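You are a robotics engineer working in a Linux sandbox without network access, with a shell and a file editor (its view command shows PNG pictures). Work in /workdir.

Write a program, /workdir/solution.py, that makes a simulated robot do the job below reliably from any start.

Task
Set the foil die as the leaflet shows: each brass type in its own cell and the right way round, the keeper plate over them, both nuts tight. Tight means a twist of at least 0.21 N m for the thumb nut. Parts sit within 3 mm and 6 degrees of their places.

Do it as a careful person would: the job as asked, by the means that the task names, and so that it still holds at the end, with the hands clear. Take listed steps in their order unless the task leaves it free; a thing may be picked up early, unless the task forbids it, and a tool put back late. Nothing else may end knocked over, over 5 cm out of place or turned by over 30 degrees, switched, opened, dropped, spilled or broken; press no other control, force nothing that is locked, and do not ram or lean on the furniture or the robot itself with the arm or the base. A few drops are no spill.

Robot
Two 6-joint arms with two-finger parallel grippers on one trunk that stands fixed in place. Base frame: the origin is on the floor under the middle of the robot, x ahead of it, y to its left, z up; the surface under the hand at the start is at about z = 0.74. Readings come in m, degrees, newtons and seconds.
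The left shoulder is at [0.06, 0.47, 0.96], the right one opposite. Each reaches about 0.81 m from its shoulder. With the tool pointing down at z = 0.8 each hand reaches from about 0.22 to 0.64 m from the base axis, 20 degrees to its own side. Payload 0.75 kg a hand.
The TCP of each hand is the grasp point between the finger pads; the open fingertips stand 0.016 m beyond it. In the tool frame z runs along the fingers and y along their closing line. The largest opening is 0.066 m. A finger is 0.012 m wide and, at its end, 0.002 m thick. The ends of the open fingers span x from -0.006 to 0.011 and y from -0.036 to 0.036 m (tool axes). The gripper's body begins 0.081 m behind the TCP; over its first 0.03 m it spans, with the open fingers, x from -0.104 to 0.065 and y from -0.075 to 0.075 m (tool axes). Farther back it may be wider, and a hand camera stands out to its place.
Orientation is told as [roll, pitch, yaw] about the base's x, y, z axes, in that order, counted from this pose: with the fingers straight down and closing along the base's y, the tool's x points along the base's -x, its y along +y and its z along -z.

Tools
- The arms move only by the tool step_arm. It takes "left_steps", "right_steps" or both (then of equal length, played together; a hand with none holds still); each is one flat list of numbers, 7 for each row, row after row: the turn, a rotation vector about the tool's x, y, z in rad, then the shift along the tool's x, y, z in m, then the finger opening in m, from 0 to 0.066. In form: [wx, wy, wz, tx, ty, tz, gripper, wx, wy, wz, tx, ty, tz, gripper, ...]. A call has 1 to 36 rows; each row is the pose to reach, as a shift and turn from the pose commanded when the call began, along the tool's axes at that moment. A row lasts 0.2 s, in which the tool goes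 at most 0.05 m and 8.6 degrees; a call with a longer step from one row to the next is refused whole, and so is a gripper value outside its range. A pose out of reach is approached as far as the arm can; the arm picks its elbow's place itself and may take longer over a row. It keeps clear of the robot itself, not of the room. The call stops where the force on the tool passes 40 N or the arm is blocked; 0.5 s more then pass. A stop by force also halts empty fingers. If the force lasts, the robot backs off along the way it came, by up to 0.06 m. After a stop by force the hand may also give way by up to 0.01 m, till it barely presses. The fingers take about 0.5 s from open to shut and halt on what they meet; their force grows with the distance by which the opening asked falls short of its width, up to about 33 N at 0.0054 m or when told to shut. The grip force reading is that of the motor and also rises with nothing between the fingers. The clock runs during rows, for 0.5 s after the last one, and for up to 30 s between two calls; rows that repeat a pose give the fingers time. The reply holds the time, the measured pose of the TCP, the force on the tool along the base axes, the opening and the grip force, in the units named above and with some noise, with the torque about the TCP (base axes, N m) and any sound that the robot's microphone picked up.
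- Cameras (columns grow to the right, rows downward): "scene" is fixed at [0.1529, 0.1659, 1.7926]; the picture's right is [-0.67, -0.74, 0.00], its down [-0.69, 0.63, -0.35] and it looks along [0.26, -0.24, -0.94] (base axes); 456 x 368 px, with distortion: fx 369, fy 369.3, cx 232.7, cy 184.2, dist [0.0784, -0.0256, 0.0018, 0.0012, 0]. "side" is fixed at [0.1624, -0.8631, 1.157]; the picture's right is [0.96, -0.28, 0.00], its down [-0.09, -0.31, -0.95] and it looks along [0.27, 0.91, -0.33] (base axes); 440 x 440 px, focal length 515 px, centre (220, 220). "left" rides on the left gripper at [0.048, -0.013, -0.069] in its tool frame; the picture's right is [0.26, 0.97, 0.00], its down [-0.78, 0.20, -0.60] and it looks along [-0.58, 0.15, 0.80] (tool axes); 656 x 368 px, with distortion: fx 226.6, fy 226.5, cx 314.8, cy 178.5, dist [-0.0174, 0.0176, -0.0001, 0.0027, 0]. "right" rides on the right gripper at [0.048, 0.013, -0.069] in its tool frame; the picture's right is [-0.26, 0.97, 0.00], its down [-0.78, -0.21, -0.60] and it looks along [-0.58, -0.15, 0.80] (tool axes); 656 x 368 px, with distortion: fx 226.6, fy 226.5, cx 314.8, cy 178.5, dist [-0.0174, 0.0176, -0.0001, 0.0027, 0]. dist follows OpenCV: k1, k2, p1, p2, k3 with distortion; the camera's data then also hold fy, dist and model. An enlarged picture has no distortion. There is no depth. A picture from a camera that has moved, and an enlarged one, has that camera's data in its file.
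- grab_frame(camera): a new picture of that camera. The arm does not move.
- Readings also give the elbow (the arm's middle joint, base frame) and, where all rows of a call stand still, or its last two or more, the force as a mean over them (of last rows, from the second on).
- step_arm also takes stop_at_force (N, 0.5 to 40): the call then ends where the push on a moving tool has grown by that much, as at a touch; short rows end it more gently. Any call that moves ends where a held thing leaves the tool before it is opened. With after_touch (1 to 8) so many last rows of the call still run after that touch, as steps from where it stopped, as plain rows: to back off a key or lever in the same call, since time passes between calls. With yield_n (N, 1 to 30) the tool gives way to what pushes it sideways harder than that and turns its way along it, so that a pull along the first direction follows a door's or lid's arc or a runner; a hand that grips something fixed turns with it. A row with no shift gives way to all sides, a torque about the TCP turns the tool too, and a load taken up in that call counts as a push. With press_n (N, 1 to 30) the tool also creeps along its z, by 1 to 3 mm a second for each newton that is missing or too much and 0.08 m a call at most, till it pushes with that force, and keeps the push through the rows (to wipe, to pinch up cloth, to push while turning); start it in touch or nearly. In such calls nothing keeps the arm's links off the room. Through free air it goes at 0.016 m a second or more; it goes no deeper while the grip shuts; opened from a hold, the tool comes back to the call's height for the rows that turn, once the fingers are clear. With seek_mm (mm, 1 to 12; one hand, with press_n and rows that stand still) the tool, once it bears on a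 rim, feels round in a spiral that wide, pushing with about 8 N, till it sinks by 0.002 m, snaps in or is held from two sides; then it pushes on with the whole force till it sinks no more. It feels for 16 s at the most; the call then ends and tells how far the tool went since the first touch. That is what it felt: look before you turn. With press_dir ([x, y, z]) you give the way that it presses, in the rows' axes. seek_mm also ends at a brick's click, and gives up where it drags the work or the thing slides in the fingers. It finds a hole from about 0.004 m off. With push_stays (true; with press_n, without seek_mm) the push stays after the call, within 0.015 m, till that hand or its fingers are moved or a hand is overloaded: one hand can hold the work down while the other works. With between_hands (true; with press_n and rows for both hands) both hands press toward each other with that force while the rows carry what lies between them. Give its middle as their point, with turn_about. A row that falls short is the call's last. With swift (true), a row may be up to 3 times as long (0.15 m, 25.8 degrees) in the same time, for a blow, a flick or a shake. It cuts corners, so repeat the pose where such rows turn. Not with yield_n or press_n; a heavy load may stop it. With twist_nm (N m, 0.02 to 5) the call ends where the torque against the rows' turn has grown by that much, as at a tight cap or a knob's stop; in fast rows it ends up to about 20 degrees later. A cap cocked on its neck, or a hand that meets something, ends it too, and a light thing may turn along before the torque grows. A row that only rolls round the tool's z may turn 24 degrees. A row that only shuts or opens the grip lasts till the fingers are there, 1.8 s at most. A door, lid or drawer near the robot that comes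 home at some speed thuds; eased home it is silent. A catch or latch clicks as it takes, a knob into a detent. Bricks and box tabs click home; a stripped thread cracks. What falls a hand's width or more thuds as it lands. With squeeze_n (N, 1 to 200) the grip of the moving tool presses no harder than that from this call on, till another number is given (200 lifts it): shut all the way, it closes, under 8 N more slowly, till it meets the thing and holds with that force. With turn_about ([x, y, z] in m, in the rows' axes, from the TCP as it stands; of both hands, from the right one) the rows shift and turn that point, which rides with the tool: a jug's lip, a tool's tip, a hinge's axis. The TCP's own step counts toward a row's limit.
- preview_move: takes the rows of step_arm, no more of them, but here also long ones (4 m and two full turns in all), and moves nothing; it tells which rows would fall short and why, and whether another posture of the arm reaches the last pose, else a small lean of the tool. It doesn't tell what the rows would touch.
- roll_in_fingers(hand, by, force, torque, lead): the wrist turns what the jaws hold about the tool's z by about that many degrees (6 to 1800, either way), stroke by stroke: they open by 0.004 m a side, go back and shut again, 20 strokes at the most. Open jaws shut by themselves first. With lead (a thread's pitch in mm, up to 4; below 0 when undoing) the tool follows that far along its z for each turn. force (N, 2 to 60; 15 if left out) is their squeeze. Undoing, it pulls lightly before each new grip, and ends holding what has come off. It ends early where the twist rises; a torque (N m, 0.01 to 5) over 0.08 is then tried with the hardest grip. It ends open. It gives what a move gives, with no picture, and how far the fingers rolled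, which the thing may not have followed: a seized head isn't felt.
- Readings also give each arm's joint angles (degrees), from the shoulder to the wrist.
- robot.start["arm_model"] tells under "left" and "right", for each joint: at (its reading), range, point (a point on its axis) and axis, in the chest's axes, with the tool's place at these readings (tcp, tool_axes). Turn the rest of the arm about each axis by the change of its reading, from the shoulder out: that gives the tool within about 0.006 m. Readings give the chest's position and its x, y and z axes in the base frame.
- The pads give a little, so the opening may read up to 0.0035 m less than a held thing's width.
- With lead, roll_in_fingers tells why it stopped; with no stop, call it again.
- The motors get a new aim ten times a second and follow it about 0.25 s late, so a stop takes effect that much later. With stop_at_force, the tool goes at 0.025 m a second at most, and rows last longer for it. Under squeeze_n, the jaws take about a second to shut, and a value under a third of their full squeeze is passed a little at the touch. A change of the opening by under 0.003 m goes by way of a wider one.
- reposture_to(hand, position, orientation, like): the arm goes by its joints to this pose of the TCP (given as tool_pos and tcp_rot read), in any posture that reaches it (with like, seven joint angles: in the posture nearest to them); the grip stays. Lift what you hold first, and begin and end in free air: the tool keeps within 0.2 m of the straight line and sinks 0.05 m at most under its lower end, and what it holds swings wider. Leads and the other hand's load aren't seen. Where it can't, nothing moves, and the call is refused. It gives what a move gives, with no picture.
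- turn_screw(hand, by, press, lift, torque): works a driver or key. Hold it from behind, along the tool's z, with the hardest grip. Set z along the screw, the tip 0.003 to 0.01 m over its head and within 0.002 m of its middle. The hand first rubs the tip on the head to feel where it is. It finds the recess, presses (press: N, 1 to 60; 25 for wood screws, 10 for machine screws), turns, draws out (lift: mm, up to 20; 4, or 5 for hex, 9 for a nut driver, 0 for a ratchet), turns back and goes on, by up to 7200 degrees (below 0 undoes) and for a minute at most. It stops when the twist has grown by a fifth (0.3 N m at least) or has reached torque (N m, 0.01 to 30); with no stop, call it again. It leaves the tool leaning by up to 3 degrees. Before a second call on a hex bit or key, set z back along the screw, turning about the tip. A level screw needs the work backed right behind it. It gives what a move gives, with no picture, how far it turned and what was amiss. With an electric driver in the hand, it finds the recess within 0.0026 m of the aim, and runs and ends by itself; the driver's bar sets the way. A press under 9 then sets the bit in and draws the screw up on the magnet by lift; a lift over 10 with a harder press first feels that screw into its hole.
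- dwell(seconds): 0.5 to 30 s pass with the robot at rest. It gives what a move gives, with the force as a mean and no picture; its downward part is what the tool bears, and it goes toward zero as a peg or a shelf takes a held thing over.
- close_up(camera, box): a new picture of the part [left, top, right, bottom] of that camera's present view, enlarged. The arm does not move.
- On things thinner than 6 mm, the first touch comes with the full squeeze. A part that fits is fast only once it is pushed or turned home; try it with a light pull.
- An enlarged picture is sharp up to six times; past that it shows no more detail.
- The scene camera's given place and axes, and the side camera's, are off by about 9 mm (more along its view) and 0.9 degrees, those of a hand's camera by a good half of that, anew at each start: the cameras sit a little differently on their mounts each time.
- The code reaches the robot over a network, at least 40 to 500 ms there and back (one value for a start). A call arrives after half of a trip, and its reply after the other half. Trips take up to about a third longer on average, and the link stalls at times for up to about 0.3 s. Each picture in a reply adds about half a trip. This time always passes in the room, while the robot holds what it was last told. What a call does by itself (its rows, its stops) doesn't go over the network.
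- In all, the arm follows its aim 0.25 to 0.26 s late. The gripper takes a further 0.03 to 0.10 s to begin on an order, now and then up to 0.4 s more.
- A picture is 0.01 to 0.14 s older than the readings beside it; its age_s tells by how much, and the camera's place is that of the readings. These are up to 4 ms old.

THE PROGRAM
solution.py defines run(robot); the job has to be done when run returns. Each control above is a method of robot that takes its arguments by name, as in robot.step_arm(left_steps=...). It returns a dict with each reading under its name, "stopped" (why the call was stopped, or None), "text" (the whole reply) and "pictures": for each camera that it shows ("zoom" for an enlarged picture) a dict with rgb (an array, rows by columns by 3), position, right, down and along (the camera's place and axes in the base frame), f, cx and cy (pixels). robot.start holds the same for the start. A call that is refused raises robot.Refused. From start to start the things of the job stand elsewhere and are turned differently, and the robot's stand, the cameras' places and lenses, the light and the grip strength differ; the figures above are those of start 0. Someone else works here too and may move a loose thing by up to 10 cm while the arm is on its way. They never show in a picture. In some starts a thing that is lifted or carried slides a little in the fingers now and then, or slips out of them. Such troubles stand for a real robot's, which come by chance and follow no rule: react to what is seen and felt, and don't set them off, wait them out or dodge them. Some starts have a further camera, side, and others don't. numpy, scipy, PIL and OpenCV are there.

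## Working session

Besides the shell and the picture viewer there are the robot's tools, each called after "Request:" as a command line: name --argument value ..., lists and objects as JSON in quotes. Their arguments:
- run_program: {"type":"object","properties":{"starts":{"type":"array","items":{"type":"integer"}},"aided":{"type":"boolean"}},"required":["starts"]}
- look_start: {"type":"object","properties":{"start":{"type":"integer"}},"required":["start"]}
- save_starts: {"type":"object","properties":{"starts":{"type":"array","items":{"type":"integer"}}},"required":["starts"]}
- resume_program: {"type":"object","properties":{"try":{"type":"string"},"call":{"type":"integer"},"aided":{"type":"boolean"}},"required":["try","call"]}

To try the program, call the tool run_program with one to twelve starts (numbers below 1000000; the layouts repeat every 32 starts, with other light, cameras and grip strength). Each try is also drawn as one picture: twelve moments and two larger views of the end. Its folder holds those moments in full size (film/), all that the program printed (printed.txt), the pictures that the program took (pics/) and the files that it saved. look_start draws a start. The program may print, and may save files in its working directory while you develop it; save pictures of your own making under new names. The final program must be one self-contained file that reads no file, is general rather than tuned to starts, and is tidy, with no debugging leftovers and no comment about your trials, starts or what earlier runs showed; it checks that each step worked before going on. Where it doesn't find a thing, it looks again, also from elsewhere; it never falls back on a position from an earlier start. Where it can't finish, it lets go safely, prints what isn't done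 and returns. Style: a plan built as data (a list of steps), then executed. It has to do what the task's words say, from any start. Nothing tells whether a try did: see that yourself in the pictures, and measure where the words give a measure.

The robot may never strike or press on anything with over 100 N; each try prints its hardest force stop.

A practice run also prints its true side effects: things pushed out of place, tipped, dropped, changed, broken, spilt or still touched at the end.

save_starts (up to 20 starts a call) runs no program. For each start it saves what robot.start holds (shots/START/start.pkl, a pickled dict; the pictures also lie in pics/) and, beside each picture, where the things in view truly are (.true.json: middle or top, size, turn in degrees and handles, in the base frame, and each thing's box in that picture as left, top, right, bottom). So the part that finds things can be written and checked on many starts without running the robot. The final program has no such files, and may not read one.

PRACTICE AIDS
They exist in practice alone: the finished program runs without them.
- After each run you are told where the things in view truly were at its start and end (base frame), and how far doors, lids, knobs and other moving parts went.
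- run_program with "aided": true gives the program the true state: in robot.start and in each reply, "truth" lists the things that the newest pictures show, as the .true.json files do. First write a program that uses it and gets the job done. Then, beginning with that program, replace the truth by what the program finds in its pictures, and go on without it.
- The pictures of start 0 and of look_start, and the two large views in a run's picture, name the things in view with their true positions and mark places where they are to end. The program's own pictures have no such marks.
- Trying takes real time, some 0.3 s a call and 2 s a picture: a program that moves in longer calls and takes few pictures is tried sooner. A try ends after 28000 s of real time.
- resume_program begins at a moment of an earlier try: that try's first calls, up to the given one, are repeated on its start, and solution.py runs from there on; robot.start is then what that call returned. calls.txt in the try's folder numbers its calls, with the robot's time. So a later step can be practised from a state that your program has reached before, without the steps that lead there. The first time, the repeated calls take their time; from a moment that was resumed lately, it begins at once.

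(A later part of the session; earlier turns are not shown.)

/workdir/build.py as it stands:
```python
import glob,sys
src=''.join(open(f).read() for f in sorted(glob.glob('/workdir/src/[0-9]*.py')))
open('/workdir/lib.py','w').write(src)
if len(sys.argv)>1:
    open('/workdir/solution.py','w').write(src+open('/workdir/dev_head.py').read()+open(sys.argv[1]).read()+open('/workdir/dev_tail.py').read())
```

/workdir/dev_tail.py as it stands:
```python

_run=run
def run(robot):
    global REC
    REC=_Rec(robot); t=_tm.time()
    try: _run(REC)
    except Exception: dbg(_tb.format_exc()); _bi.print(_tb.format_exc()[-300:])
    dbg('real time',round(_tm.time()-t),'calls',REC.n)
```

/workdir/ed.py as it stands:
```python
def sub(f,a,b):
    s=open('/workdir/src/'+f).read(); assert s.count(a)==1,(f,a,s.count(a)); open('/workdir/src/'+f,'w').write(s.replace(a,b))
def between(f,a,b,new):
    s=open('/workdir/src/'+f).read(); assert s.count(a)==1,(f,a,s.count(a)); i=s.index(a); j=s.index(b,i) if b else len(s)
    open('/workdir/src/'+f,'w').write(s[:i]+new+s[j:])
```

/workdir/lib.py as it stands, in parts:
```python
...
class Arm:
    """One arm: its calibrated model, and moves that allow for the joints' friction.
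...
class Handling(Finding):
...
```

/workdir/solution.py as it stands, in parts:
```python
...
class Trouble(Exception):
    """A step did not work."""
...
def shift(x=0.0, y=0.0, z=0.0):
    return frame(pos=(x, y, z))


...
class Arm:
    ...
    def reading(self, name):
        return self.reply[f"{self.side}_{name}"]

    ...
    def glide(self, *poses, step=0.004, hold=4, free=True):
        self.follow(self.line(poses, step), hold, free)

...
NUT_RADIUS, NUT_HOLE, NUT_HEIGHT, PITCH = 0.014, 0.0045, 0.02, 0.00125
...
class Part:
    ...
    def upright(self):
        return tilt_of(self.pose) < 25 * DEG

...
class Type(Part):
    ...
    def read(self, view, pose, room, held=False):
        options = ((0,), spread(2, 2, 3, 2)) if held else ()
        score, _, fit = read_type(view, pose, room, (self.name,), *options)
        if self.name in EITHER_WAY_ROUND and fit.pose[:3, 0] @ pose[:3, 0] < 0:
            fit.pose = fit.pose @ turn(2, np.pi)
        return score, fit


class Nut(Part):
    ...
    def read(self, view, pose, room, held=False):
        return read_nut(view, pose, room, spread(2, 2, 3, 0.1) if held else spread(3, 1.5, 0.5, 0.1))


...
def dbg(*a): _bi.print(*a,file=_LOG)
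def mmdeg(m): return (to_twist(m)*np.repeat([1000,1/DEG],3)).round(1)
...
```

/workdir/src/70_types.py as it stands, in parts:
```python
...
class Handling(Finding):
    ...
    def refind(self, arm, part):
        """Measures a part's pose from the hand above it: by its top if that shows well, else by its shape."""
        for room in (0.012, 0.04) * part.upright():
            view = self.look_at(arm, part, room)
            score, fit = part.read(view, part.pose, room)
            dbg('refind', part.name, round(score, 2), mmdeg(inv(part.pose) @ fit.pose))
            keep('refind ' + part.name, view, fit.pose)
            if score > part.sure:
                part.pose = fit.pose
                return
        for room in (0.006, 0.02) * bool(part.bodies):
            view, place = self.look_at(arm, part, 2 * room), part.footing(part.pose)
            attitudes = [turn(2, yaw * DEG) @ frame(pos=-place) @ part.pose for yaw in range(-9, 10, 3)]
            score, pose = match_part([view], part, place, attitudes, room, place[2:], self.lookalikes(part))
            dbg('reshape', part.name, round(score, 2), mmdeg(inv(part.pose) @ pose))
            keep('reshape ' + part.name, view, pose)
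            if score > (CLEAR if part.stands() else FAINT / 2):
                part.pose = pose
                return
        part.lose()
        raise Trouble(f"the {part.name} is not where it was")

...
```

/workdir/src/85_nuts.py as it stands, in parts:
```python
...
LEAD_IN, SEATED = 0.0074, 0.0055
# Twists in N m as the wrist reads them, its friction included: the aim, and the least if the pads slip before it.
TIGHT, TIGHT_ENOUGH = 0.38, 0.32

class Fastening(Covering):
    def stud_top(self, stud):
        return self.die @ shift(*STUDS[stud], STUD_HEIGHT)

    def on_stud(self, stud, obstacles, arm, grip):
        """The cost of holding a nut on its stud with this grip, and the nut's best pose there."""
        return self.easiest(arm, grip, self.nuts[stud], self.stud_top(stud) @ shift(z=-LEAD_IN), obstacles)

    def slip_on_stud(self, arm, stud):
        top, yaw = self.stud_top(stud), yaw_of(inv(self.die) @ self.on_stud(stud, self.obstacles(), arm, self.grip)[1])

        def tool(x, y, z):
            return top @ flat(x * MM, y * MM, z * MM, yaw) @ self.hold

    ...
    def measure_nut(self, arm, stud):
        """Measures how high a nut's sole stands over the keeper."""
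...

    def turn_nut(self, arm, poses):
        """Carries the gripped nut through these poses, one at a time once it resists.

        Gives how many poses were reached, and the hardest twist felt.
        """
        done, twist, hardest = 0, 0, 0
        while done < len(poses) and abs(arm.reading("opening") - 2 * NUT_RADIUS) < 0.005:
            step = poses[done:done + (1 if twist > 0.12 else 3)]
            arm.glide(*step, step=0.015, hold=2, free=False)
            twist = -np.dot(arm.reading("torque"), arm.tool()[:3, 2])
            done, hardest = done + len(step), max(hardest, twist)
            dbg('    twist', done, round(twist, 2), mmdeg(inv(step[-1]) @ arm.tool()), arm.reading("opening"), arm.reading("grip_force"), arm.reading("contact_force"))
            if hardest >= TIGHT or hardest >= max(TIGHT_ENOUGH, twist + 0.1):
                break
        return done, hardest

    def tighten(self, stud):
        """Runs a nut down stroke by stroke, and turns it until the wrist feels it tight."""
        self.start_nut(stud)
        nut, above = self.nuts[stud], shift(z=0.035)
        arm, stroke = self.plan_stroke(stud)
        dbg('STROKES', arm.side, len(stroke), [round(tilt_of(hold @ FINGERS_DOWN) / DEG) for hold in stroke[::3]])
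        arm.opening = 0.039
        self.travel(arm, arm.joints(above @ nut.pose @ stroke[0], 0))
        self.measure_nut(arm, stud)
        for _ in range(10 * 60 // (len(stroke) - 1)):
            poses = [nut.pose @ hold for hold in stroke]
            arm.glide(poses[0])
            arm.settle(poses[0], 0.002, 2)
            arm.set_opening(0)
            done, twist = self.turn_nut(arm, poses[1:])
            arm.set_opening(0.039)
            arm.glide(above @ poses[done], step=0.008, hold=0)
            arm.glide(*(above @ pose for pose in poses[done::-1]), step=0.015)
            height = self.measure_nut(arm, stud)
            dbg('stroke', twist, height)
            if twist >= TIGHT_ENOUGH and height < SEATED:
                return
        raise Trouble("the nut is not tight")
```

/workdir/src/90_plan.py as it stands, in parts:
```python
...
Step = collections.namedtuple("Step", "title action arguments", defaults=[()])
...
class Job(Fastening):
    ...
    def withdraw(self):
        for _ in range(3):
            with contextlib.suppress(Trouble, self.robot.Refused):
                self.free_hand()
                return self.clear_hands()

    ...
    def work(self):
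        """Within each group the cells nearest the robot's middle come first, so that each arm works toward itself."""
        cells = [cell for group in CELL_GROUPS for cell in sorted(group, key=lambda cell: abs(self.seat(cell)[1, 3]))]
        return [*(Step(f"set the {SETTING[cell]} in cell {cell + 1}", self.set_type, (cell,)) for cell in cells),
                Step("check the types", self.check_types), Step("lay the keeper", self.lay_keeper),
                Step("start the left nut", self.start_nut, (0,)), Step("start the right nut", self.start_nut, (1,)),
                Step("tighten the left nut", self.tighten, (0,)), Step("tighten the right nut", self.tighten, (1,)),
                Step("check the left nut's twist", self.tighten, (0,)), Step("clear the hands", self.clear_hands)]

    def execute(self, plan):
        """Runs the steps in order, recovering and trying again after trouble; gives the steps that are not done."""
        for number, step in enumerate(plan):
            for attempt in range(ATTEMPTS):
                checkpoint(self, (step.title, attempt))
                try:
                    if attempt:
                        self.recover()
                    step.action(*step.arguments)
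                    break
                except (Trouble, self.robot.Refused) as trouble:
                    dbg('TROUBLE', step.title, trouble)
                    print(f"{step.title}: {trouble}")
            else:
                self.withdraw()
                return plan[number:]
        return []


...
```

```bash
cd /workdir && cat runs/035*/log.txt | cut -c1-650 | paste - - - | head -40
```

```text
  nut 0.83 47 0.65 [-0.68  0.57  2.18]	0 -0.01 0.0269 46.4 [90.0]	3 -0.1 0.0267 49.2 [90.0]
6 -0.12 0.0265 52.0 [90.0]	9 -0.17 0.0265 54.7 [90.0]	12 -0.27 0.0265 57.4 [91.0]
15 -0.22 0.0265 60.6 [93.0]	18 -0.16 0.0265 63.8 [96.0]	21 -0.23 0.0265 66.9 [99.0]
24 -0.15 0.0265 70.1 [103.0]	27 -0.04 0.0265 72.9 [106.0]	30 -0.1 0.0265 76.1 [109.0]
33 -0.11 0.0265 79.1 [112.0]	36 -0.09 0.0265 82.0 [115.0]	33 0.0 0.0265 79.2 [112.0]
30 0.06 0.0265 76.1 [110.0]	27 0.08 0.0265 73.1 [107.0]	24 0.06 0.0265 70.6 [104.0]
21 0.12 0.0265 67.6 [102.0]	18 0.13 0.0265 64.6 [99.0]	15 0.14 0.0265 61.8 [97.0]
12 0.27 0.0265 58.9 [95.0]	9 0.23 0.0265 55.7 [93.0]	6 0.32 0.0265 53.1 [91.0]
3 0.33 0.0265 50.5 [90.0]	0 0.2 0.0267 47.2 [90.0]	-3 0.26 0.0269 43.9 [89.0]
-6 0.21 0.0269 40.6 [89.0]	-9 0.03 0.0269 37.4 [89.0]	-12 0.12 0.0269 34.5 [89.0]
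-15 0.07 0.0269 31.4 [89.0]	-18 -0.02 0.0267 28.2 [89.0]	-21 0.14 0.0265 25.8 [89.0]
-24 0.21 0.0265 23.2 [89.0]	-27 0.2 0.0265 20.3 [89.0]	-30 0.27 0.0267 17.1 [88.0]
-33 0.17 0.0269 14.2 [88.0]	-36 0.19 0.0269 11.1 [88.0]	-39 0.16 0.0269 7.9 [88.0]
-42 0.14 0.0269 4.8 [88.0]	-45 0.11 0.0269 1.8 [88.0]	-48 0.02 0.0267 -1.8 [88.0]
-51 0.07 0.0265 -4.2 [88.0]	-54 0.18 0.0265 -6.9 [88.0]	-57 0.3 0.0265 -9.5 [88.0]
-60 0.28 0.0265 -12.3 [87.0]	-63 0.25 0.0269 -15.7 [87.0]	-66 0.24 0.0269 -18.6 [87.0]
-69 0.1 0.0269 -22.1 [87.0]	-72 0.19 0.0269 -25.1 [87.0]	-75 0.08 0.0269 -28.4 [87.0]
-78 0.02 0.0267 -31.4 [87.0]	-81 0.07 0.0265 -34.2 [87.0]	-84 0.14 0.0265 -36.9 [87.0]
-87 0.31 0.0265 -39.4 [87.0]	-90 0.3 0.0265 -42.2 [86.0]	regrip deeper
-6 0.19 0.0269 [86.0]	-12 0.15 0.0269 [86.0]	-18 0.11 0.0269 [86.0]
-24 0.07 0.0265 [86.0]	-30 0.27 0.0265 [86.0]	-36 0.23 0.0269 [86.0]
-42 0.15 0.0269 [86.0]	-48 0.19 0.0269 [86.0]	-54 0.09 0.0265 [86.0]
-60 0.27 0.0265 [86.0]	-66 0.22 0.0269 [85.0]	time: 2311.5
left_tool_pos: [0.4775, 0.0746, 0.7798]	left_tcp_rot: [0.6, 3.0, -88.4]	left_contact_force: [7.6, -8.0, -1.1]
left_mean force: [10.01, -10.36, -1.85]	left_torque: [0.09, 0.02, 0.03]	left_opening: 0.0414
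left_grip_force: 0.1	left_joint angles: [44.3, 60.7, 0.0, 44.0, -2.6, 77.1, -43.5]	left_elbow: [0.268, 0.267, 1.055]
right_tool_pos: [0.2896, -0.5643, 0.9534]	right_tcp_rot: [-1.3, -8.7, 1.6]	right_contact_force: [0.4, -0.6, -0.9]
right_mean force: [0.12, 0.14, -0.1]	right_torque: [-0.01, -0.02, 0.03]	right_opening: 0.0389
right_grip_force: 0.2	right_joint angles: [-24.4, -22.7, 0.	[85.0]
real time 158 calls 978		
```

```bash
cd /workdir && python3 - <<'EOF'
from ed import *
between('85_nuts.py','# Twists in N m','\n\nclass Fastening','''# Twists in N m as the wrist reads them, its friction included.
RESISTING, HARD, FULL = 0.14, 0.24, 0.4


def is_tight(twists):
    """Whether the wrist has felt the full twist, or a weaker grip has slipped again and again at a hard one."""
    return max(twists) >= FULL or sum(twist >= HARD for twist in twists) >= 5
''')
between('85_nuts.py','    def turn_nut','    def tighten','''    def turn_nut(self, arm, poses, twists):
        """Carries the gripped nut through these poses, one at a time once it resists, and notes the twists felt.

        Gives how many poses were reached.
        """
        done = 0
        while done < len(poses) and abs(arm.reading("opening") - 2 * NUT_RADIUS) < 0.005 and not is_tight(twists):
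            step = poses[done:done + (1 if not done or max(twists[-5:]) > RESISTING else 3)]
            arm.glide(*step, step=0.015, hold=2, free=False)
            twists.append(-np.dot(arm.reading("torque"), arm.tool()[:3, 2]))
            done += len(step)
            dbg('    twist', done, round(twists[-1], 2), mmdeg(inv(step[-1]) @ arm.tool()), arm.reading("opening"), arm.reading("grip_force"), arm.reading("contact_force"))
        return done

''')
sub('85_nuts.py','nut, above = self.nuts[stud], shift(z=0.035)','nut, above, twists = self.nuts[stud], shift(z=0.035), [0]')
sub('85_nuts.py','done, twist = self.turn_nut(arm, poses[1:])','done = self.turn_nut(arm, poses[1:], twists)')
between('85_nuts.py','            height = self.measure_nut(arm, stud)\n','        raise Trouble("the nut is not tight")','''            if self.measure_nut(arm, stud) > SEATED:
                twists = [0]
            elif is_tight(twists):
                return
''')
sub('90_plan.py','''                Step("check the left nut's twist", self.tighten, (0,)), Step("clear the hands", self.clear_hands)]''','''                Step("clear the hands", self.clear_hands)]''')
EOF
python3 build.py whole.py && python3 -c "import ast;ast.parse(open('/workdir/solution.py').read())"
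```

```text
(no output)
```

Request:
run_program --starts '[98,103,108,109,110,111,112,113]'

```text
start 98: the program ran to its end; ended at 171 s after 71 calls; force stops 0; side effects: none; picture: runs/036_start98/film.png
truly, at the start (base frame, m): letter b type middle [0.38, -0.229, 0.754], turned -57.0 degrees; letter r type middle [0.38, 0.232, 0.754], turned -120.0 degrees; letter i type middle [0.452, 0.359, 0.754], turned 164.0 degrees; letter m type middle [0.6, -0.312, 0.754], turned 162.0 degrees; letter c type middle [0.382, 0.181, 0.754], turned 49.0 degrees; letter a type middle [0.583, -0.368, 0.754], turned 156.0 degrees; letter s type middle [0.478, 0.31, 0.754], turned -62.0 degrees; letter k type middle [0.377, -0.162, 0.754], turned -112.0 degrees; diamond type middle [0.487, 0.213, 0.754], turned -57.0 degrees; letter n type middle [0.57, -0.188, 0.754], turned 67.0 degrees; letter o type middle [0.433, 0.195, 0.754], turned -92.0 degrees; figure eight type middle [0.501, -0.249, 0.754], turned 98.0 degrees; diamond type middle [0.536, 0.223, 0.754], turned 132.0 degrees; keeper plate middle [0.641, 0.03, 0.761], turned -84.0 degrees; thumb nut middle [0.567, 0.297, 0.75], turned -164.0 degrees; thumb nut middle [0.651, -0.15, 0.75], turned -123.0 degrees
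truly, at the end (base frame, m): letter b type middle [0.38, -0.229, 0.754], turned -57.0 degrees; letter r type middle [0.38, 0.232, 0.754], turned -120.0 degrees; letter i type middle [0.452, 0.359, 0.754], turned 164.0 degrees; letter m type middle [0.6, -0.312, 0.754], turned 162.0 degrees; letter c type middle [0.382, 0.181, 0.754], turned 49.0 degrees; letter a type middle [0.583, -0.368, 0.754], turned 156.0 degrees; letter s type middle [0.478, 0.31, 0.754], turned -62.0 degrees; letter k type middle [0.377, -0.162, 0.754], turned -112.0 degrees; diamond type middle [0.487, 0.213, 0.754], turned -57.0 degrees; letter n type middle [0.57, -0.188, 0.754], turned 67.0 degrees; letter o type middle [0.433, 0.195, 0.754], turned -92.0 degrees; figure eight type middle [0.501, -0.249, 0.754], turned 98.0 degrees; diamond type middle [0.536, 0.223, 0.754], turned 132.0 degrees; keeper plate middle [0.641, 0.03, 0.761], turned -84.0 degrees; thumb nut middle [0.567, 0.297, 0.75], turned -164.0 degrees; thumb nut middle [0.651, -0.15, 0.75], turned -123.0 degrees
 File "solution.py", line 1421, in grasp
    self.refind(arm, part)
    ~~~~~~~~~~~^^^^^^^^^^^
  File "solution.py", line 1392, in refind
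    for room in (0.012, 0.04) * part.upright():
                ~~~~~~~~~~~~~~^~~~~~~~~~~~~~~~
TypeError: can't multiply sequence by non-int of type 'numpy.bool'

start 103: the program ran to its end; ended at 165 s after 76 calls; force stops 0; side effects: none; picture: runs/036_start103/film.png
truly, at the start (base frame, m): letter b type middle [0.551, -0.323, 0.754], turned 99.0 degrees; letter r type middle [0.492, 0.108, 0.754], turned -111.0 degrees; letter i type middle [0.688, 0.252, 0.754], turned -173.0 degrees; letter m type middle [0.316, -0.348, 0.754], turned 40.0 degrees; letter c type middle [0.391, 0.092, 0.754], turned -52.0 degrees; letter a type middle [0.473, -0.38, 0.754], turned -82.0 degrees; letter s type middle [0.575, 0.294, 0.754], turned 74.0 degrees; letter k type middle [0.441, -0.339, 0.754], turned -73.0 degrees; diamond type middle [0.349, 0.204, 0.754], turned -90.0 degrees; letter n type middle [0.617, -0.3, 0.754], turned -135.0 degrees; letter o type middle [0.559, 0.174, 0.754], turned -62.0 degrees; figure eight type middle [0.616, -0.371, 0.754], turned -63.0 degrees; diamond type middle [0.581, 0.101, 0.754], turned -139.0 degrees; keeper plate middle [0.642, -0.09, 0.761], turned -89.0 degrees; thumb nut middle [0.694, 0.136, 0.75], turned -119.0 degrees; thumb nut middle [0.668, -0.336, 0.75], turned -34.0 degrees
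truly, at the end (base frame, m): letter b type middle [0.551, -0.323, 0.754], turned 99.0 degrees; letter r type middle [0.492, 0.108, 0.754], turned -111.0 degrees; letter i type middle [0.688, 0.252, 0.754], turned -173.0 degrees; letter m type middle [0.316, -0.348, 0.754], turned 40.0 degrees; letter c type middle [0.391, 0.092, 0.754], turned -52.0 degrees; letter a type middle [0.473, -0.38, 0.754], turned -82.0 degrees; letter s type middle [0.575, 0.294, 0.754], turned 74.0 degrees; letter k type middle [0.441, -0.339, 0.754], turned -73.0 degrees; diamond type middle [0.349, 0.204, 0.754], turned -90.0 degrees; letter n type middle [0.617, -0.3, 0.754], turned -135.0 degrees; letter o type middle [0.559, 0.174, 0.754], turned -62.0 degrees; figure eight type middle [0.616, -0.371, 0.754], turned -63.0 degrees; diamond type middle [0.581, 0.101, 0.754], turned -139.0 degrees; keeper plate middle [0.642, -0.09, 0.761], turned -89.0 degrees; thumb nut middle [0.694, 0.136, 0.75], turned -119.0 degrees; thumb nut middle [0.668, -0.336, 0.75], turned -34.0 degrees
 File "solution.py", line 1421, in grasp
    self.refind(arm, part)
    ~~~~~~~~~~~^^^^^^^^^^^
  File "solution.py", line 1392, in refind
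    for room in (0.012, 0.04) * part.upright():
                ~~~~~~~~~~~~~~^~~~~~~~~~~~~~~~
TypeError: can't multiply sequence by non-int of type 'numpy.bool'

start 108: the program ran to its end; ended at 162 s after 72 calls; force stops 0; side effects: none; picture: runs/036_start108/film.png
truly, at the start (base frame, m): letter b type middle [0.441, -0.315, 0.754], turned -67.0 degrees; letter r type middle [0.572, 0.059, 0.754], turned 19.0 degrees; letter i type middle [0.521, 0.212, 0.754], turned -108.0 degrees; letter m type middle [0.513, -0.368, 0.754], turned 178.0 degrees; letter c type middle [0.348, 0.041, 0.754], turned -85.0 degrees; letter a type middle [0.478, -0.527, 0.754], turned -22.0 degrees; letter s type middle [0.418, 0.275, 0.754], turned -168.0 degrees; letter k type middle [0.342, -0.215, 0.754], turned -80.0 degrees; diamond type middle [0.413, 0.136, 0.754], turned -70.0 degrees; letter n type middle [0.51, -0.317, 0.754], turned 100.0 degrees; letter o type middle [0.5, 0.132, 0.754], turned -105.0 degrees; figure eight type middle [0.634, -0.389, 0.754], turned 73.0 degrees; diamond type middle [0.598, 0.131, 0.754], turned -117.0 degrees; keeper plate middle [0.655, -0.115, 0.761], turned -92.0 degrees; thumb nut middle [0.617, 0.192, 0.75], turned -75.0 degrees; thumb nut middle [0.677, -0.338, 0.75], turned -171.0 degrees
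truly, at the end (base frame, m): letter b type middle [0.441, -0.315, 0.754], turned -67.0 degrees; letter r type middle [0.572, 0.059, 0.754], turned 19.0 degrees; letter i type middle [0.521, 0.212, 0.754], turned -108.0 degrees; letter m type middle [0.513, -0.368, 0.754], turned 178.0 degrees; letter c type middle [0.348, 0.041, 0.754], turned -85.0 degrees; letter a type middle [0.478, -0.527, 0.754], turned -22.0 degrees; letter s type middle [0.418, 0.275, 0.754], turned -168.0 degrees; letter k type middle [0.342, -0.215, 0.754], turned -80.0 degrees; diamond type middle [0.413, 0.136, 0.754], turned -70.0 degrees; letter n type middle [0.51, -0.317, 0.754], turned 100.0 degrees; letter o type middle [0.5, 0.132, 0.754], turned -105.0 degrees; figure eight type middle [0.634, -0.389, 0.754], turned 73.0 degrees; diamond type middle [0.598, 0.131, 0.754], turned -117.0 degrees; keeper plate middle [0.655, -0.115, 0.761], turned -92.0 degrees; thumb nut middle [0.617, 0.192, 0.75], turned -75.0 degrees; thumb nut middle [0.677, -0.338, 0.75], turned -171.0 degrees
 File "solution.py", line 1421, in grasp
    self.refind(arm, part)
    ~~~~~~~~~~~^^^^^^^^^^^
  File "solution.py", line 1392, in refind
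    for room in (0.012, 0.04) * part.upright():
                ~~~~~~~~~~~~~~^~~~~~~~~~~~~~~~
TypeError: can't multiply sequence by non-int of type 'numpy.bool'

start 109: the program ran to its end; ended at 177 s after 75 calls; force stops 0; side effects: none; picture: runs/036_start109/film.png
truly, at the start (base frame, m): letter b type middle [0.478, -0.29, 0.754], turned 140.0 degrees; letter r type middle [0.515, 0.111, 0.754], turned -153.0 degrees; letter i type middle [0.661, 0.256, 0.754], turned -117.0 degrees; letter m type middle [0.252, -0.26, 0.754], turned 167.0 degrees; letter c type middle [0.283, 0.047, 0.754], turned 96.0 degrees; letter a type middle [0.578, -0.351, 0.754], turned -175.0 degrees; letter s type middle [0.374, 0.341, 0.754], turned 68.0 degrees; letter k type middle [0.408, -0.299, 0.754], turned -90.0 degrees; diamond type middle [0.266, 0.13, 0.754], turned 144.0 degrees; letter n type middle [0.537, -0.302, 0.754], turned 14.0 degrees; letter o type middle [0.435, 0.102, 0.754], turned -87.0 degrees; figure eight type middle [0.422, -0.352, 0.754], turned -15.0 degrees; diamond type middle [0.578, 0.148, 0.754], turned -122.0 degrees; keeper plate middle [0.619, -0.063, 0.761], turned -84.0 degrees; thumb nut middle [0.615, 0.194, 0.75], turned -96.0 degrees; thumb nut middle [0.654, -0.268, 0.75], turned 0.0 degrees
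truly, at the end (base frame, m): letter b type middle [0.478, -0.29, 0.754], turned 140.0 degrees; letter r type middle [0.515, 0.111, 0.754], turned -153.0 degrees; letter i type middle [0.661, 0.256, 0.754], turned -117.0 degrees; letter m type middle [0.318, -0.288, 0.754], turned 177.0 degrees; letter c type middle [0.283, 0.047, 0.754], turned 96.0 degrees; letter a type middle [0.578, -0.351, 0.754], turned -175.0 degrees; letter s type middle [0.374, 0.341, 0.754], turned 68.0 degrees; letter k type middle [0.408, -0.299, 0.754], turned -90.0 degrees; diamond type middle [0.266, 0.13, 0.754], turned 144.0 degrees; letter n type middle [0.537, -0.302, 0.754], turned 14.0 degrees; letter o type middle [0.435, 0.102, 0.754], turned -87.0 degrees; figure eight type middle [0.422, -0.352, 0.754], turned -15.0 degrees; diamond type middle [0.578, 0.148, 0.754], turned -122.0 degrees; keeper plate middle [0.619, -0.063, 0.761], turned -84.0 degrees; thumb nut middle [0.615, 0.194, 0.75], turned -96.0 degrees; thumb nut middle [0.654, -0.268, 0.75], turned 0.0 degrees
 File "solution.py", line 1421, in grasp
    self.refind(arm, part)
    ~~~~~~~~~~~^^^^^^^^^^^
  File "solution.py", line 1392, in refind
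    for room in (0.012, 0.04) * part.upright():
                ~~~~~~~~~~~~~~^~~~~~~~~~~~~~~~
TypeError: can't multiply sequence by non-int of type 'numpy.bool'

start 110: the program ran to its end; ended at 164 s after 73 calls; force stops 0; side effects: none; picture: runs/036_start110/film.png
truly, at the start (base frame, m): letter b type middle [0.468, -0.299, 0.754], turned -153.0 degrees; letter r type middle [0.423, 0.135, 0.754], turned -132.0 degrees; letter i type middle [0.637, 0.169, 0.754], turned -94.0 degrees; letter m type middle [0.244, -0.257, 0.754], turned 3.0 degrees; letter c type middle [0.265, 0.043, 0.754], turned 168.0 degrees; letter a type middle [0.449, -0.369, 0.754], turned 178.0 degrees; letter s type middle [0.519, 0.279, 0.754], turned 133.0 degrees; letter k type middle [0.359, -0.238, 0.754], turned 16.0 degrees; diamond type middle [0.48, 0.15, 0.754], turned 69.0 degrees; letter n type middle [0.533, -0.296, 0.754], turned -103.0 degrees; letter o type middle [0.371, 0.081, 0.754], turned 61.0 degrees; figure eight type middle [0.491, -0.397, 0.754], turned -105.0 degrees; diamond type middle [0.619, 0.133, 0.754], turned -77.0 degrees; keeper plate middle [0.627, -0.099, 0.761], turned -80.0 degrees; thumb nut middle [0.553, 0.123, 0.75], turned -123.0 degrees; thumb nut middle [0.688, -0.286, 0.75], turned 85.0 degrees
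truly, at the end (base frame, m): letter b type middle [0.468, -0.299, 0.754], turned -153.0 degrees; letter r type middle [0.423, 0.135, 0.754], turned -132.0 degrees; letter i type middle [0.637, 0.169, 0.754], turned -94.0 degrees; letter m type middle [0.244, -0.257, 0.754], turned 3.0 degrees; letter c type middle [0.265, 0.043, 0.754], turned 168.0 degrees; letter a type middle [0.449, -0.369, 0.754], turned 178.0 degrees; letter s type middle [0.519, 0.279, 0.754], turned 133.0 degrees; letter k type middle [0.359, -0.238, 0.754], turned 16.0 degrees; diamond type middle [0.48, 0.15, 0.754], turned 69.0 degrees; letter n type middle [0.533, -0.296, 0.754], turned -103.0 degrees; letter o type middle [0.371, 0.081, 0.754], turned 61.0 degrees; figure eight type middle [0.491, -0.397, 0.754], turned -105.0 degrees; diamond type middle [0.619, 0.133, 0.754], turned -77.0 degrees; keeper plate middle [0.627, -0.099, 0.761], turned -80.0 degrees; thumb nut middle [0.553, 0.123, 0.75], turned -123.0 degrees; thumb nut middle [0.688, -0.286, 0.75], turned 85.0 degrees
 File "solution.py", line 1421, in grasp
    self.refind(arm, part)
    ~~~~~~~~~~~^^^^^^^^^^^
  File "solution.py", line 1392, in refind
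    for room in (0.012, 0.04) * part.upright():
                ~~~~~~~~~~~~~~^~~~~~~~~~~~~~~~
TypeError: can't multiply sequence by non-int of type 'numpy.bool'

start 111: the program ran to its end; ended at 152 s after 71 calls; force stops 0; side effects: none; picture: runs/036_start111/film.png
truly, at the start (base frame, m): letter b type middle [0.55, -0.337, 0.754], turned 88.0 degrees; letter r type middle [0.391, 0.14, 0.754], turned -87.0 degrees; letter i type middle [0.597, 0.207, 0.754], turned -73.0 degrees; letter m type middle [0.339, -0.282, 0.754], turned 74.0 degrees; letter c type middle [0.312, 0.004, 0.754], turned -47.0 degrees; letter a type middle [0.381, -0.437, 0.754], turned -74.0 degrees; letter s type middle [0.354, 0.234, 0.754], turned 106.0 degrees; letter k type middle [0.494, -0.344, 0.754], turned 150.0 degrees; diamond type middle [0.498, 0.101, 0.754], turned -45.0 degrees; letter n type middle [0.613, -0.274, 0.754], turned 85.0 degrees; letter o type middle [0.46, 0.199, 0.754], turned -65.0 degrees; figure eight type middle [0.542, -0.396, 0.754], turned -80.0 degrees; diamond type middle [0.62, 0.142, 0.754], turned -53.0 degrees; keeper plate middle [0.618, -0.095, 0.761], turned -87.0 degrees; thumb nut middle [0.628, 0.088, 0.75], turned -57.0 degrees; thumb nut middle [0.666, -0.387, 0.75], turned -34.0 degrees
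truly, at the end (base frame, m): letter b type middle [0.55, -0.337, 0.754], turned 88.0 degrees; letter r type middle [0.391, 0.14, 0.754], turned -87.0 degrees; letter i type middle [0.597, 0.207, 0.754], turned -73.0 degrees; letter m type middle [0.339, -0.282, 0.754], turned 74.0 degrees; letter c type middle [0.312, 0.004, 0.754], turned -47.0 degrees; letter a type middle [0.381, -0.437, 0.754], turned -74.0 degrees; letter s type middle [0.354, 0.234, 0.754], turned 106.0 degrees; letter k type middle [0.494, -0.344, 0.754], turned 150.0 degrees; diamond type middle [0.498, 0.101, 0.754], turned -45.0 degrees; letter n type middle [0.613, -0.274, 0.754], turned 85.0 degrees; letter o type middle [0.46, 0.199, 0.754], turned -65.0 degrees; figure eight type middle [0.542, -0.396, 0.754], turned -80.0 degrees; diamond type middle [0.62, 0.142, 0.754], turned -53.0 degrees; keeper plate middle [0.618, -0.095, 0.761], turned -87.0 degrees; thumb nut middle [0.628, 0.088, 0.75], turned -57.0 degrees; thumb nut middle [0.666, -0.387, 0.75], turned -34.0 degrees
 File "solution.py", line 1421, in grasp
    self.refind(arm, part)
    ~~~~~~~~~~~^^^^^^^^^^^
  File "solution.py", line 1392, in refind
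    for room in (0.012, 0.04) * part.upright():
                ~~~~~~~~~~~~~~^~~~~~~~~~~~~~~~
TypeError: can't multiply sequence by non-int of type 'numpy.bool'

start 112: the program ran to its end; ended at 167 s after 72 calls; force stops 0; side effects: none; picture: runs/036_start112/film.png
truly, at the start (base frame, m): letter b type middle [0.509, -0.261, 0.754], turned -82.0 degrees; letter r type middle [0.397, 0.178, 0.754], turned -101.0 degrees; letter i type middle [0.662, 0.257, 0.754], turned -63.0 degrees; letter m type middle [0.281, -0.272, 0.754], turned 167.0 degrees; letter c type middle [0.239, 0.095, 0.754], turned -19.0 degrees; letter a type middle [0.376, -0.36, 0.754], turned -71.0 degrees; letter s type middle [0.461, 0.229, 0.754], turned 113.0 degrees; letter k type middle [0.357, -0.091, 0.754], turned 0.0 degrees; diamond type middle [0.329, 0.173, 0.754], turned -142.0 degrees; letter n type middle [0.573, -0.259, 0.754], turned -18.0 degrees; letter o type middle [0.418, 0.294, 0.754], turned -104.0 degrees; figure eight type middle [0.582, -0.323, 0.754], turned 96.0 degrees; diamond type middle [0.548, 0.209, 0.754], turned -72.0 degrees; keeper plate middle [0.632, 0.017, 0.761], turned -94.0 degrees; thumb nut middle [0.494, 0.276, 0.75], turned -89.0 degrees; thumb nut middle [0.675, -0.258, 0.75], turned -140.0 degrees
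truly, at the end (base frame, m): letter b type middle [0.509, -0.261, 0.754], turned -82.0 degrees; letter r type middle [0.397, 0.178, 0.754], turned -101.0 degrees; letter i type middle [0.662, 0.257, 0.754], turned -63.0 degrees; letter m type middle [0.281, -0.272, 0.754], turned 167.0 degrees; letter c type middle [0.239, 0.095, 0.754], turned -19.0 degrees; letter a type middle [0.376, -0.36, 0.754], turned -71.0 degrees; letter s type middle [0.461, 0.229, 0.754], turned 113.0 degrees; letter k type middle [0.357, -0.091, 0.754], turned 0.0 degrees; diamond type middle [0.329, 0.173, 0.754], turned -142.0 degrees; letter n type middle [0.573, -0.259, 0.754], turned -18.0 degrees; letter o type middle [0.418, 0.294, 0.754], turned -104.0 degrees; figure eight type middle [0.582, -0.323, 0.754], turned 96.0 degrees; diamond type middle [0.548, 0.209, 0.754], turned -72.0 degrees; keeper plate middle [0.632, 0.017, 0.761], turned -94.0 degrees; thumb nut middle [0.494, 0.276, 0.75], turned -89.0 degrees; thumb nut middle [0.675, -0.258, 0.75], turned -140.0 degrees
 File "solution.py", line 1421, in grasp
    self.refind(arm, part)
    ~~~~~~~~~~~^^^^^^^^^^^
  File "solution.py", line 1392, in refind
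    for room in (0.012, 0.04) * part.upright():
                ~~~~~~~~~~~~~~^~~~~~~~~~~~~~~~
TypeError: can't multiply sequence by non-int of type 'numpy.bool'

start 113: the program ran to its end; ended at 176 s after 68 calls; force stops 0; side effects: none; picture: runs/036_start113/film.png
truly, at the start (base frame, m): letter b type middle [0.527, -0.154, 0.754], turned -57.0 degrees; letter r type middle [0.367, 0.2, 0.754], turned 146.0 degrees; letter i type middle [0.52, 0.295, 0.754], turned 135.0 degrees; letter m type middle [0.311, -0.148, 0.754], turned 39.0 degrees; letter c type middle [0.43, 0.318, 0.754], turned -17.0 degrees; letter a type middle [0.606, -0.196, 0.754], turned -59.0 degrees; letter s type middle [0.651, 0.432, 0.754], turned -37.0 degrees; letter k type middle [0.326, -0.09, 0.754], turned -10.0 degrees; diamond type middle [0.442, 0.367, 0.754], turned 64.0 degrees; letter n type middle [0.626, -0.101, 0.754], turned 78.0 degrees; letter o type middle [0.56, 0.341, 0.754], turned -67.0 degrees; figure eight type middle [0.378, -0.171, 0.754], turned -132.0 degrees; diamond type middle [0.472, 0.317, 0.754], turned -90.0 degrees; keeper plate middle [0.631, 0.081, 0.761], turned -90.0 degrees; thumb nut middle [0.576, 0.287, 0.75], turned -61.0 degrees; thumb nut middle [0.668, -0.178, 0.75], turned 123.0 degrees
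truly, at the end (base frame, m): letter b type middle [0.527, -0.154, 0.754], turned -57.0 degrees; letter r type middle [0.367, 0.2, 0.754], turned 146.0 degrees; letter i type middle [0.52, 0.295, 0.754], turned 135.0 degrees; letter m type middle [0.311, -0.148, 0.754], turned 39.0 degrees; letter c type middle [0.43, 0.318, 0.754], turned -17.0 degrees; letter a type middle [0.606, -0.196, 0.754], turned -59.0 degrees; letter s type middle [0.651, 0.432, 0.754], turned -37.0 degrees; letter k type middle [0.326, -0.09, 0.754], turned -10.0 degrees; diamond type middle [0.442, 0.367, 0.754], turned 64.0 degrees; letter n type middle [0.626, -0.101, 0.754], turned 78.0 degrees; letter o type middle [0.56, 0.341, 0.754], turned -67.0 degrees; figure eight type middle [0.378, -0.171, 0.754], turned -132.0 degrees; diamond type middle [0.472, 0.317, 0.754], turned -90.0 degrees; keeper plate middle [0.631, 0.081, 0.761], turned -90.0 degrees; thumb nut middle [0.576, 0.287, 0.75], turned -61.0 degrees; thumb nut middle [0.668, -0.178, 0.75], turned 123.0 degrees
 File "solution.py", line 1421, in grasp
    self.refind(arm, part)
    ~~~~~~~~~~~^^^^^^^^^^^
  File "solution.py", line 1392, in refind
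    for room in (0.012, 0.04) * part.upright():
                ~~~~~~~~~~~~~~^~~~~~~~~~~~~~~~
TypeError: can't multiply sequence by non-int of type 'numpy.bool'
```

```bash
cd /workdir && python3 - <<'EOF'
from ed import *
sub('70_types.py','for room in (0.012, 0.04) * part.upright():','for room in (0.012, 0.04) if part.upright() else ():')
sub('70_types.py','for room in (0.006, 0.02) * bool(part.bodies):','for room in (0.006, 0.02) if part.bodies else ():')
sub('90_plan.py','''                except (Trouble, self.robot.Refused) as trouble:
                    dbg('TROUBLE', step.title, trouble)
''','''                except Exception as trouble:
                    dbg('TROUBLE', step.title, trouble if isinstance(trouble, (Trouble, self.robot.Refused)) else 'BUG ' + _tb.format_exc())
''')
sub('90_plan.py','contextlib.suppress(Trouble, self.robot.Refused)','contextlib.suppress(Exception)')
EOF
grep -n "\] \* \|) \* (" src/*.py | grep -v "np\.\|DEG" | cut -c1-200; python3 build.py whole.py; python3 -m pyflakes solution.py 2>&1 | head
```

```text
src/20_arm.py:25:    w = pose[:3, 3] - pose[:3, 2] * HAND - (0.06, 0.47 * s, 0.96)
src/20_arm.py:70:    between = [fingers[:, :-1] * part + fingers[:, 1:] * (1 - part) for part in (1, 0.5)]
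src/20_arm.py:204:        self.send(aims + [aims[-1]] * hold + [self.rest_aim(last)] * free)
src/20_arm.py:248:        self.send([self.rest_aim(self.q)] * 3, **options)
src/30_view.py:118:    along, bright = (view.pixels(carry(pose, edges[:, :3] + edges[:, k:k + 3] * 1e-4)) - u for k in (3, 6))
src/30_view.py:120:    normal = along[:, ::-1] * (-1, 1)
src/30_view.py:186:            plane[:3, 3] += (pose[:3, 3] - view.pose[:3, 3]) * (1 / scale - 1)
src/45_type.py:75:        return [(type_silhouette(view, pose), "warm", None)] + [(GLYPH_EDGES[glyph], "red", None)] * int(face_shows)
src/48_parts.py:145:        mirrored = (rays - 2 * slopes[:, None] * normals) @ pose[:3, :3].T
src/48_parts.py:148:            at = points[:, :2] * distance / (distance - points[:, 2:]) / (MM / 2) + 52
src/60_bench.py:192:            apart = norm((postures[:, None] - chosen) * (3, 2, 2, 1, 1, 0.4), axis=2).min(1)
src/60_bench.py:236:                dbg('spot', spot * 1000, name, round(score, 2), round(fit.share, 2), fit.pose[:3, 3] * 1000)
src/60_bench.py:254:            known += [carry(self.board, box_corners(*BOARD))] + [carry(self.die, DIE_CORNERS)] * (not self.keeper.done)
src/70_types.py:298:        if self.hold[1, 0] * SIGN[arm.side] < 0:
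src/80_keeper.py:127:            dbg('  holes', holes[0] * 1000, holes[1] * 1000 + (0, sign * 242, 0))
python3.13: No module named pyflakes
```

Request:
run_program --starts '[98,103]'

```text
start 98: the program ran to its end; ended at 2209 s after 931 calls; force stops 0; side effects: none; picture: runs/037_start98/film.png
truly, at the start (base frame, m): letter b type middle [0.38, -0.229, 0.754], turned -57.0 degrees; letter r type middle [0.38, 0.232, 0.754], turned -120.0 degrees; letter i type middle [0.452, 0.359, 0.754], turned 164.0 degrees; letter m type middle [0.6, -0.312, 0.754], turned 162.0 degrees; letter c type middle [0.382, 0.181, 0.754], turned 49.0 degrees; letter a type middle [0.583, -0.368, 0.754], turned 156.0 degrees; letter s type middle [0.478, 0.31, 0.754], turned -62.0 degrees; letter k type middle [0.377, -0.162, 0.754], turned -112.0 degrees; diamond type middle [0.487, 0.213, 0.754], turned -57.0 degrees; letter n type middle [0.57, -0.188, 0.754], turned 67.0 degrees; letter o type middle [0.433, 0.195, 0.754], turned -92.0 degrees; figure eight type middle [0.501, -0.249, 0.754], turned 98.0 degrees; diamond type middle [0.536, 0.223, 0.754], turned 132.0 degrees; keeper plate middle [0.641, 0.03, 0.761], turned -84.0 degrees; thumb nut middle [0.567, 0.297, 0.75], turned -164.0 degrees; thumb nut middle [0.651, -0.15, 0.75], turned -123.0 degrees
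truly, at the end (base frame, m): letter b type middle [0.506, -0.07, 0.764], turned -90.0 degrees; letter r type middle [0.506, -0.05, 0.764], turned -90.0 degrees; letter i type middle [0.506, -0.03, 0.764], turned 90.0 degrees; letter m type middle [0.506, -0.01, 0.764], turned -90.0 degrees; letter c type middle [0.506, 0.01, 0.764], turned -90.0 degrees; letter a type middle [0.506, 0.03, 0.764], turned -90.0 degrees; letter s type middle [0.506, 0.05, 0.764], turned -90.0 degrees; letter k type middle [0.506, 0.069, 0.764], turned -90.0 degrees; diamond type middle [0.444, 0.039, 0.764], turned -90.0 degrees; letter n type middle [0.444, -0.02, 0.764], turned 90.0 degrees; letter o type middle [0.444, -0.001, 0.764], turned -90.0 degrees; figure eight type middle [0.444, 0.02, 0.764], turned -90.0 degrees; diamond type middle [0.444, -0.04, 0.764], turned 90.0 degrees; keeper plate middle [0.475, -0.001, 0.765], turned -90.0 degrees; thumb nut middle [0.475, 0.121, 0.772], turned 141.0 degrees; thumb nut middle [0.475, -0.121, 0.772], turned 176.0 degrees
set the M in cell 5: the right arm was stopped
set the I in cell 6: the I is not where it was
The die is set.

start 103: the program ran to its end; ended at 2416 s after 1008 calls; force stops 0; side effects: none; picture: runs/037_start103/film.png
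truly, at the start (base frame, m): letter b type middle [0.551, -0.323, 0.754], turned 99.0 degrees; letter r type middle [0.492, 0.108, 0.754], turned -111.0 degrees; letter i type middle [0.688, 0.252, 0.754], turned -173.0 degrees; letter m type middle [0.316, -0.348, 0.754], turned 40.0 degrees; letter c type middle [0.391, 0.092, 0.754], turned -52.0 degrees; letter a type middle [0.473, -0.38, 0.754], turned -82.0 degrees; letter s type middle [0.575, 0.294, 0.754], turned 74.0 degrees; letter k type middle [0.441, -0.339, 0.754], turned -73.0 degrees; diamond type middle [0.349, 0.204, 0.754], turned -90.0 degrees; letter n type middle [0.617, -0.3, 0.754], turned -135.0 degrees; letter o type middle [0.559, 0.174, 0.754], turned -62.0 degrees; figure eight type middle [0.616, -0.371, 0.754], turned -63.0 degrees; diamond type middle [0.581, 0.101, 0.754], turned -139.0 degrees; keeper plate middle [0.642, -0.09, 0.761], turned -89.0 degrees; thumb nut middle [0.694, 0.136, 0.75], turned -119.0 degrees; thumb nut middle [0.668, -0.336, 0.75], turned -34.0 degrees
truly, at the end (base frame, m): letter b type middle [0.506, -0.17, 0.764], turned -90.0 degrees; letter r type middle [0.506, -0.15, 0.764], turned -90.0 degrees; letter i type middle [0.506, -0.13, 0.764], turned 90.0 degrees; letter m type middle [0.506, -0.11, 0.764], turned -90.0 degrees; letter c type middle [0.506, -0.09, 0.764], turned -90.0 degrees; letter a type middle [0.506, -0.07, 0.764], turned -90.0 degrees; letter s type middle [0.506, -0.051, 0.764], turned -90.0 degrees; letter k type middle [0.506, -0.031, 0.764], turned -90.0 degrees; diamond type middle [0.444, -0.14, 0.764], turned -90.0 degrees; letter n type middle [0.444, -0.12, 0.764], turned -90.0 degrees; letter o type middle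 [0.444, -0.1, 0.764], turned -90.0 degrees; figure eight type middle [0.444, -0.08, 0.764], turned -90.0 degrees; diamond type middle [0.444, -0.06, 0.764], turned -90.0 degrees; keeper plate middle [0.476, -0.1, 0.765], turned -90.0 degrees; thumb nut middle [0.475, 0.021, 0.772], turned -58.0 degrees; thumb nut middle [0.475, -0.221, 0.772], turned -30.0 degrees
The die is set.
```

```bash
cd /workdir && cat > lg.sh <<'EOF'
#!/bin/bash
# brief log of a batch
for d in runs/$1_start*; do echo "== $d $(tail -1 $d/log.txt)"; grep -E "TROUBLE|STOPPED|BUG|NUDGE|sound|heard|reshape|needs another" $d/log.txt | cut -c1-${2:-150}; awk '/STROKES/{printf "\n  %s %s:",$2,$3} /    twist/{if($3>0.2) printf " %s",$3} END{print ""}' $d/log.txt | tail -n +2; done
EOF
chmod +x lg.sh; ./lg.sh 037
```

```text
== runs/037_start103 real time 1634 calls 1008
  left 22: 0.25 0.38 0.43
  right 57: 0.34 0.51
== runs/037_start98 real time 1483 calls 931
  #76 STOPPED step_arm stopped in row 8 (right hand): the held thing left the tool; the commanded pose is now the measured one
TROUBLE set the M in cell 5 the right arm was stopped
reshape I -46.53 [ 1.1  0.4  0.   0.   0.  -9. ]
reshape I -9.89 [-12.  -25.6   0.    0.    0.   -6. ]
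TROUBLE set the I in cell 6 the I is not where it was
  left 57: 0.24 0.29 0.32 0.31 0.28 0.3
  right 57: 0.21 0.33 0.42
```

```bash
cd /workdir && cat > slips.py <<'EOF'
import glob,pickle,sys,numpy as np
for d in sorted(sum((glob.glob(f'runs/{b}_start*') for b in sys.argv[1:]),[])):
    try: f=open(d+'/rec.pkl','rb')
    except: continue
    recs=[]
    while 1:
        try: recs.append(pickle.load(f))
        except EOFError: break
    for i,(n,k,r) in enumerate(recs):
        if n=='step_arm' and r.get('stopped') and 'left the tool' in str(r['stopped']):
            side='left' if 'left_steps' in k else 'right'
            rows=np.reshape(k[side+'_steps'],(-1,7))
            j=i
            while j>0 and not (recs[j][0]=='step_arm' and side+'_steps' in recs[j][1] and recs[j][1][side+'_steps'][6]>0): j-=1
            print(d[5:],i,side,'calls since open',i-j,r['stopped'][:20],'of',len(rows),'z',r[side+'_tool_pos'],'dt',round(r['time']-recs[j+1][2]['time'],1),'open',recs[i-1][2].get(side+'_opening'))
EOF
python3 slips.py 02? 03?
```

```text
020_start0 54 right calls since open 0 stopped in row 25 (r of 36 z [0.4671, -0.181, 0.7885] dt -0.9 open 0.0267
024_start100 153 left calls since open 2 stopped in row 8 (le of 10 z [0.3535, 0.2598, 0.816] dt 2.2 open 0.0214
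024_start102 273 left calls since open 2 stopped in row 10 (l of 10 z [0.5705, 0.1861, 0.8177] dt 2.7 open 0.0214
024_start104 230 left calls since open 2 stopped in row 10 (l of 10 z [0.4562, 0.3309, 0.8207] dt 2.8 open 0.0211
024_start98 231 left calls since open 3 stopped in row 12 (l of 16 z [0.514, 0.1001, 0.8145] dt 5.7 open 0.0212
031_start44 99 left calls since open 2 stopped in row 8 (le of 10 z [0.5219, 0.2125, 0.82] dt 2.2 open 0.0211
031_start44 177 right calls since open 2 stopped in row 10 (r of 10 z [0.3393, -0.2061, 0.8231] dt 2.7 open 0.0211
031_start46 96 left calls since open 3 stopped in row 8 (le of 23 z [0.582, 0.1163, 0.841] dt 5.3 open 0.0151
031_start46 153 right calls since open 2 stopped in row 9 (ri of 10 z [0.4698, -0.3034, 0.8177] dt 2.6 open 0.0213
032_start99 144 right calls since open 2 stopped in row 8 (ri of 10 z [0.3194, -0.0097, 0.8211] dt 2.1 open 0.021
033_start102 81 right calls since open 3 stopped in row 21 (r of 36 z [0.4771, -0.1842, 0.8211] dt 7.2 open 0.0214
033_start102 373 left calls since open 2 stopped in row 10 (l of 10 z [0.4725, 0.2358, 0.8206] dt 2.5 open 0.0214
033_start104 153 right calls since open 3 stopped in row 15 (r of 25 z [0.4364, -0.0196, 0.8207] dt 6.6 open 0.0211
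033_start107 81 right calls since open 8 stopped in row 7 (ri of 7 z [0.5002, -0.0555, 0.7971] dt 14.4 open 0.0191
033_start98 109 right calls since open 2 stopped in row 9 (ri of 10 z [0.291, 0.0116, 0.8187] dt 2.4 open 0.0212
033_start98 251 left calls since open 3 stopped in row 10 (l of 16 z [0.5184, 0.147, 0.8132] dt 5.4 open 0.0212
037_start98 76 right calls since open 2 stopped in row 8 (ri of 10 z [0.5994, -0.311, 0.819] dt 2.2 open 0.0212
```

```bash
cd /workdir && cat > stress.py <<'EOF'

_rng=np.random.default_rng(int(_tm.time()*1000)%100000)
_timer=[None]; _dropped={}
_lift=Handling.lift
def lift(self,arm):
    p=self.load; k=id(p); _timer[0]=None
    chance={Type:.4,Nut:.7,Keeper:.6}[type(p)]
    if k not in _dropped:
        _dropped[k]=_rng.random()<chance
        if _dropped[k]: _timer[0]=[1.3+_rng.uniform(0,1)**1.3*7,self]
    _lift(self,arm)
Handling.lift=lift
_send=Arm.send
def send(self,aims,**o):
    t=_timer[0]
    if t is None or t[1].load is None or self.opening: return _send(self,aims,**o)
    if t[0]>.2*len(aims):
        t[0]-=.2*len(aims)+.5; return _send(self,aims,**o)
    k=max(1,int(t[0]/.2)); _timer[0]=None
    _send(self,list(aims[:k]))
    self.opening=self.reading('opening')+.012; _send(self,[self.aim]*3)
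    dbg('DROP',t[1].load.name,'call',REC.n,self.tool()[:3,3]*1000)
    self.opening=0; _send(self,[self.aim]*3)
    self.reply=dict(self.reply,stopped='dropped')
Arm.send=send
EOF
python3 build.py stress.py; sed -i 's/TROUBLE|STOPPED/DROP|TROUBLE|STOPPED/' lg.sh
```

```text
(no output)
```

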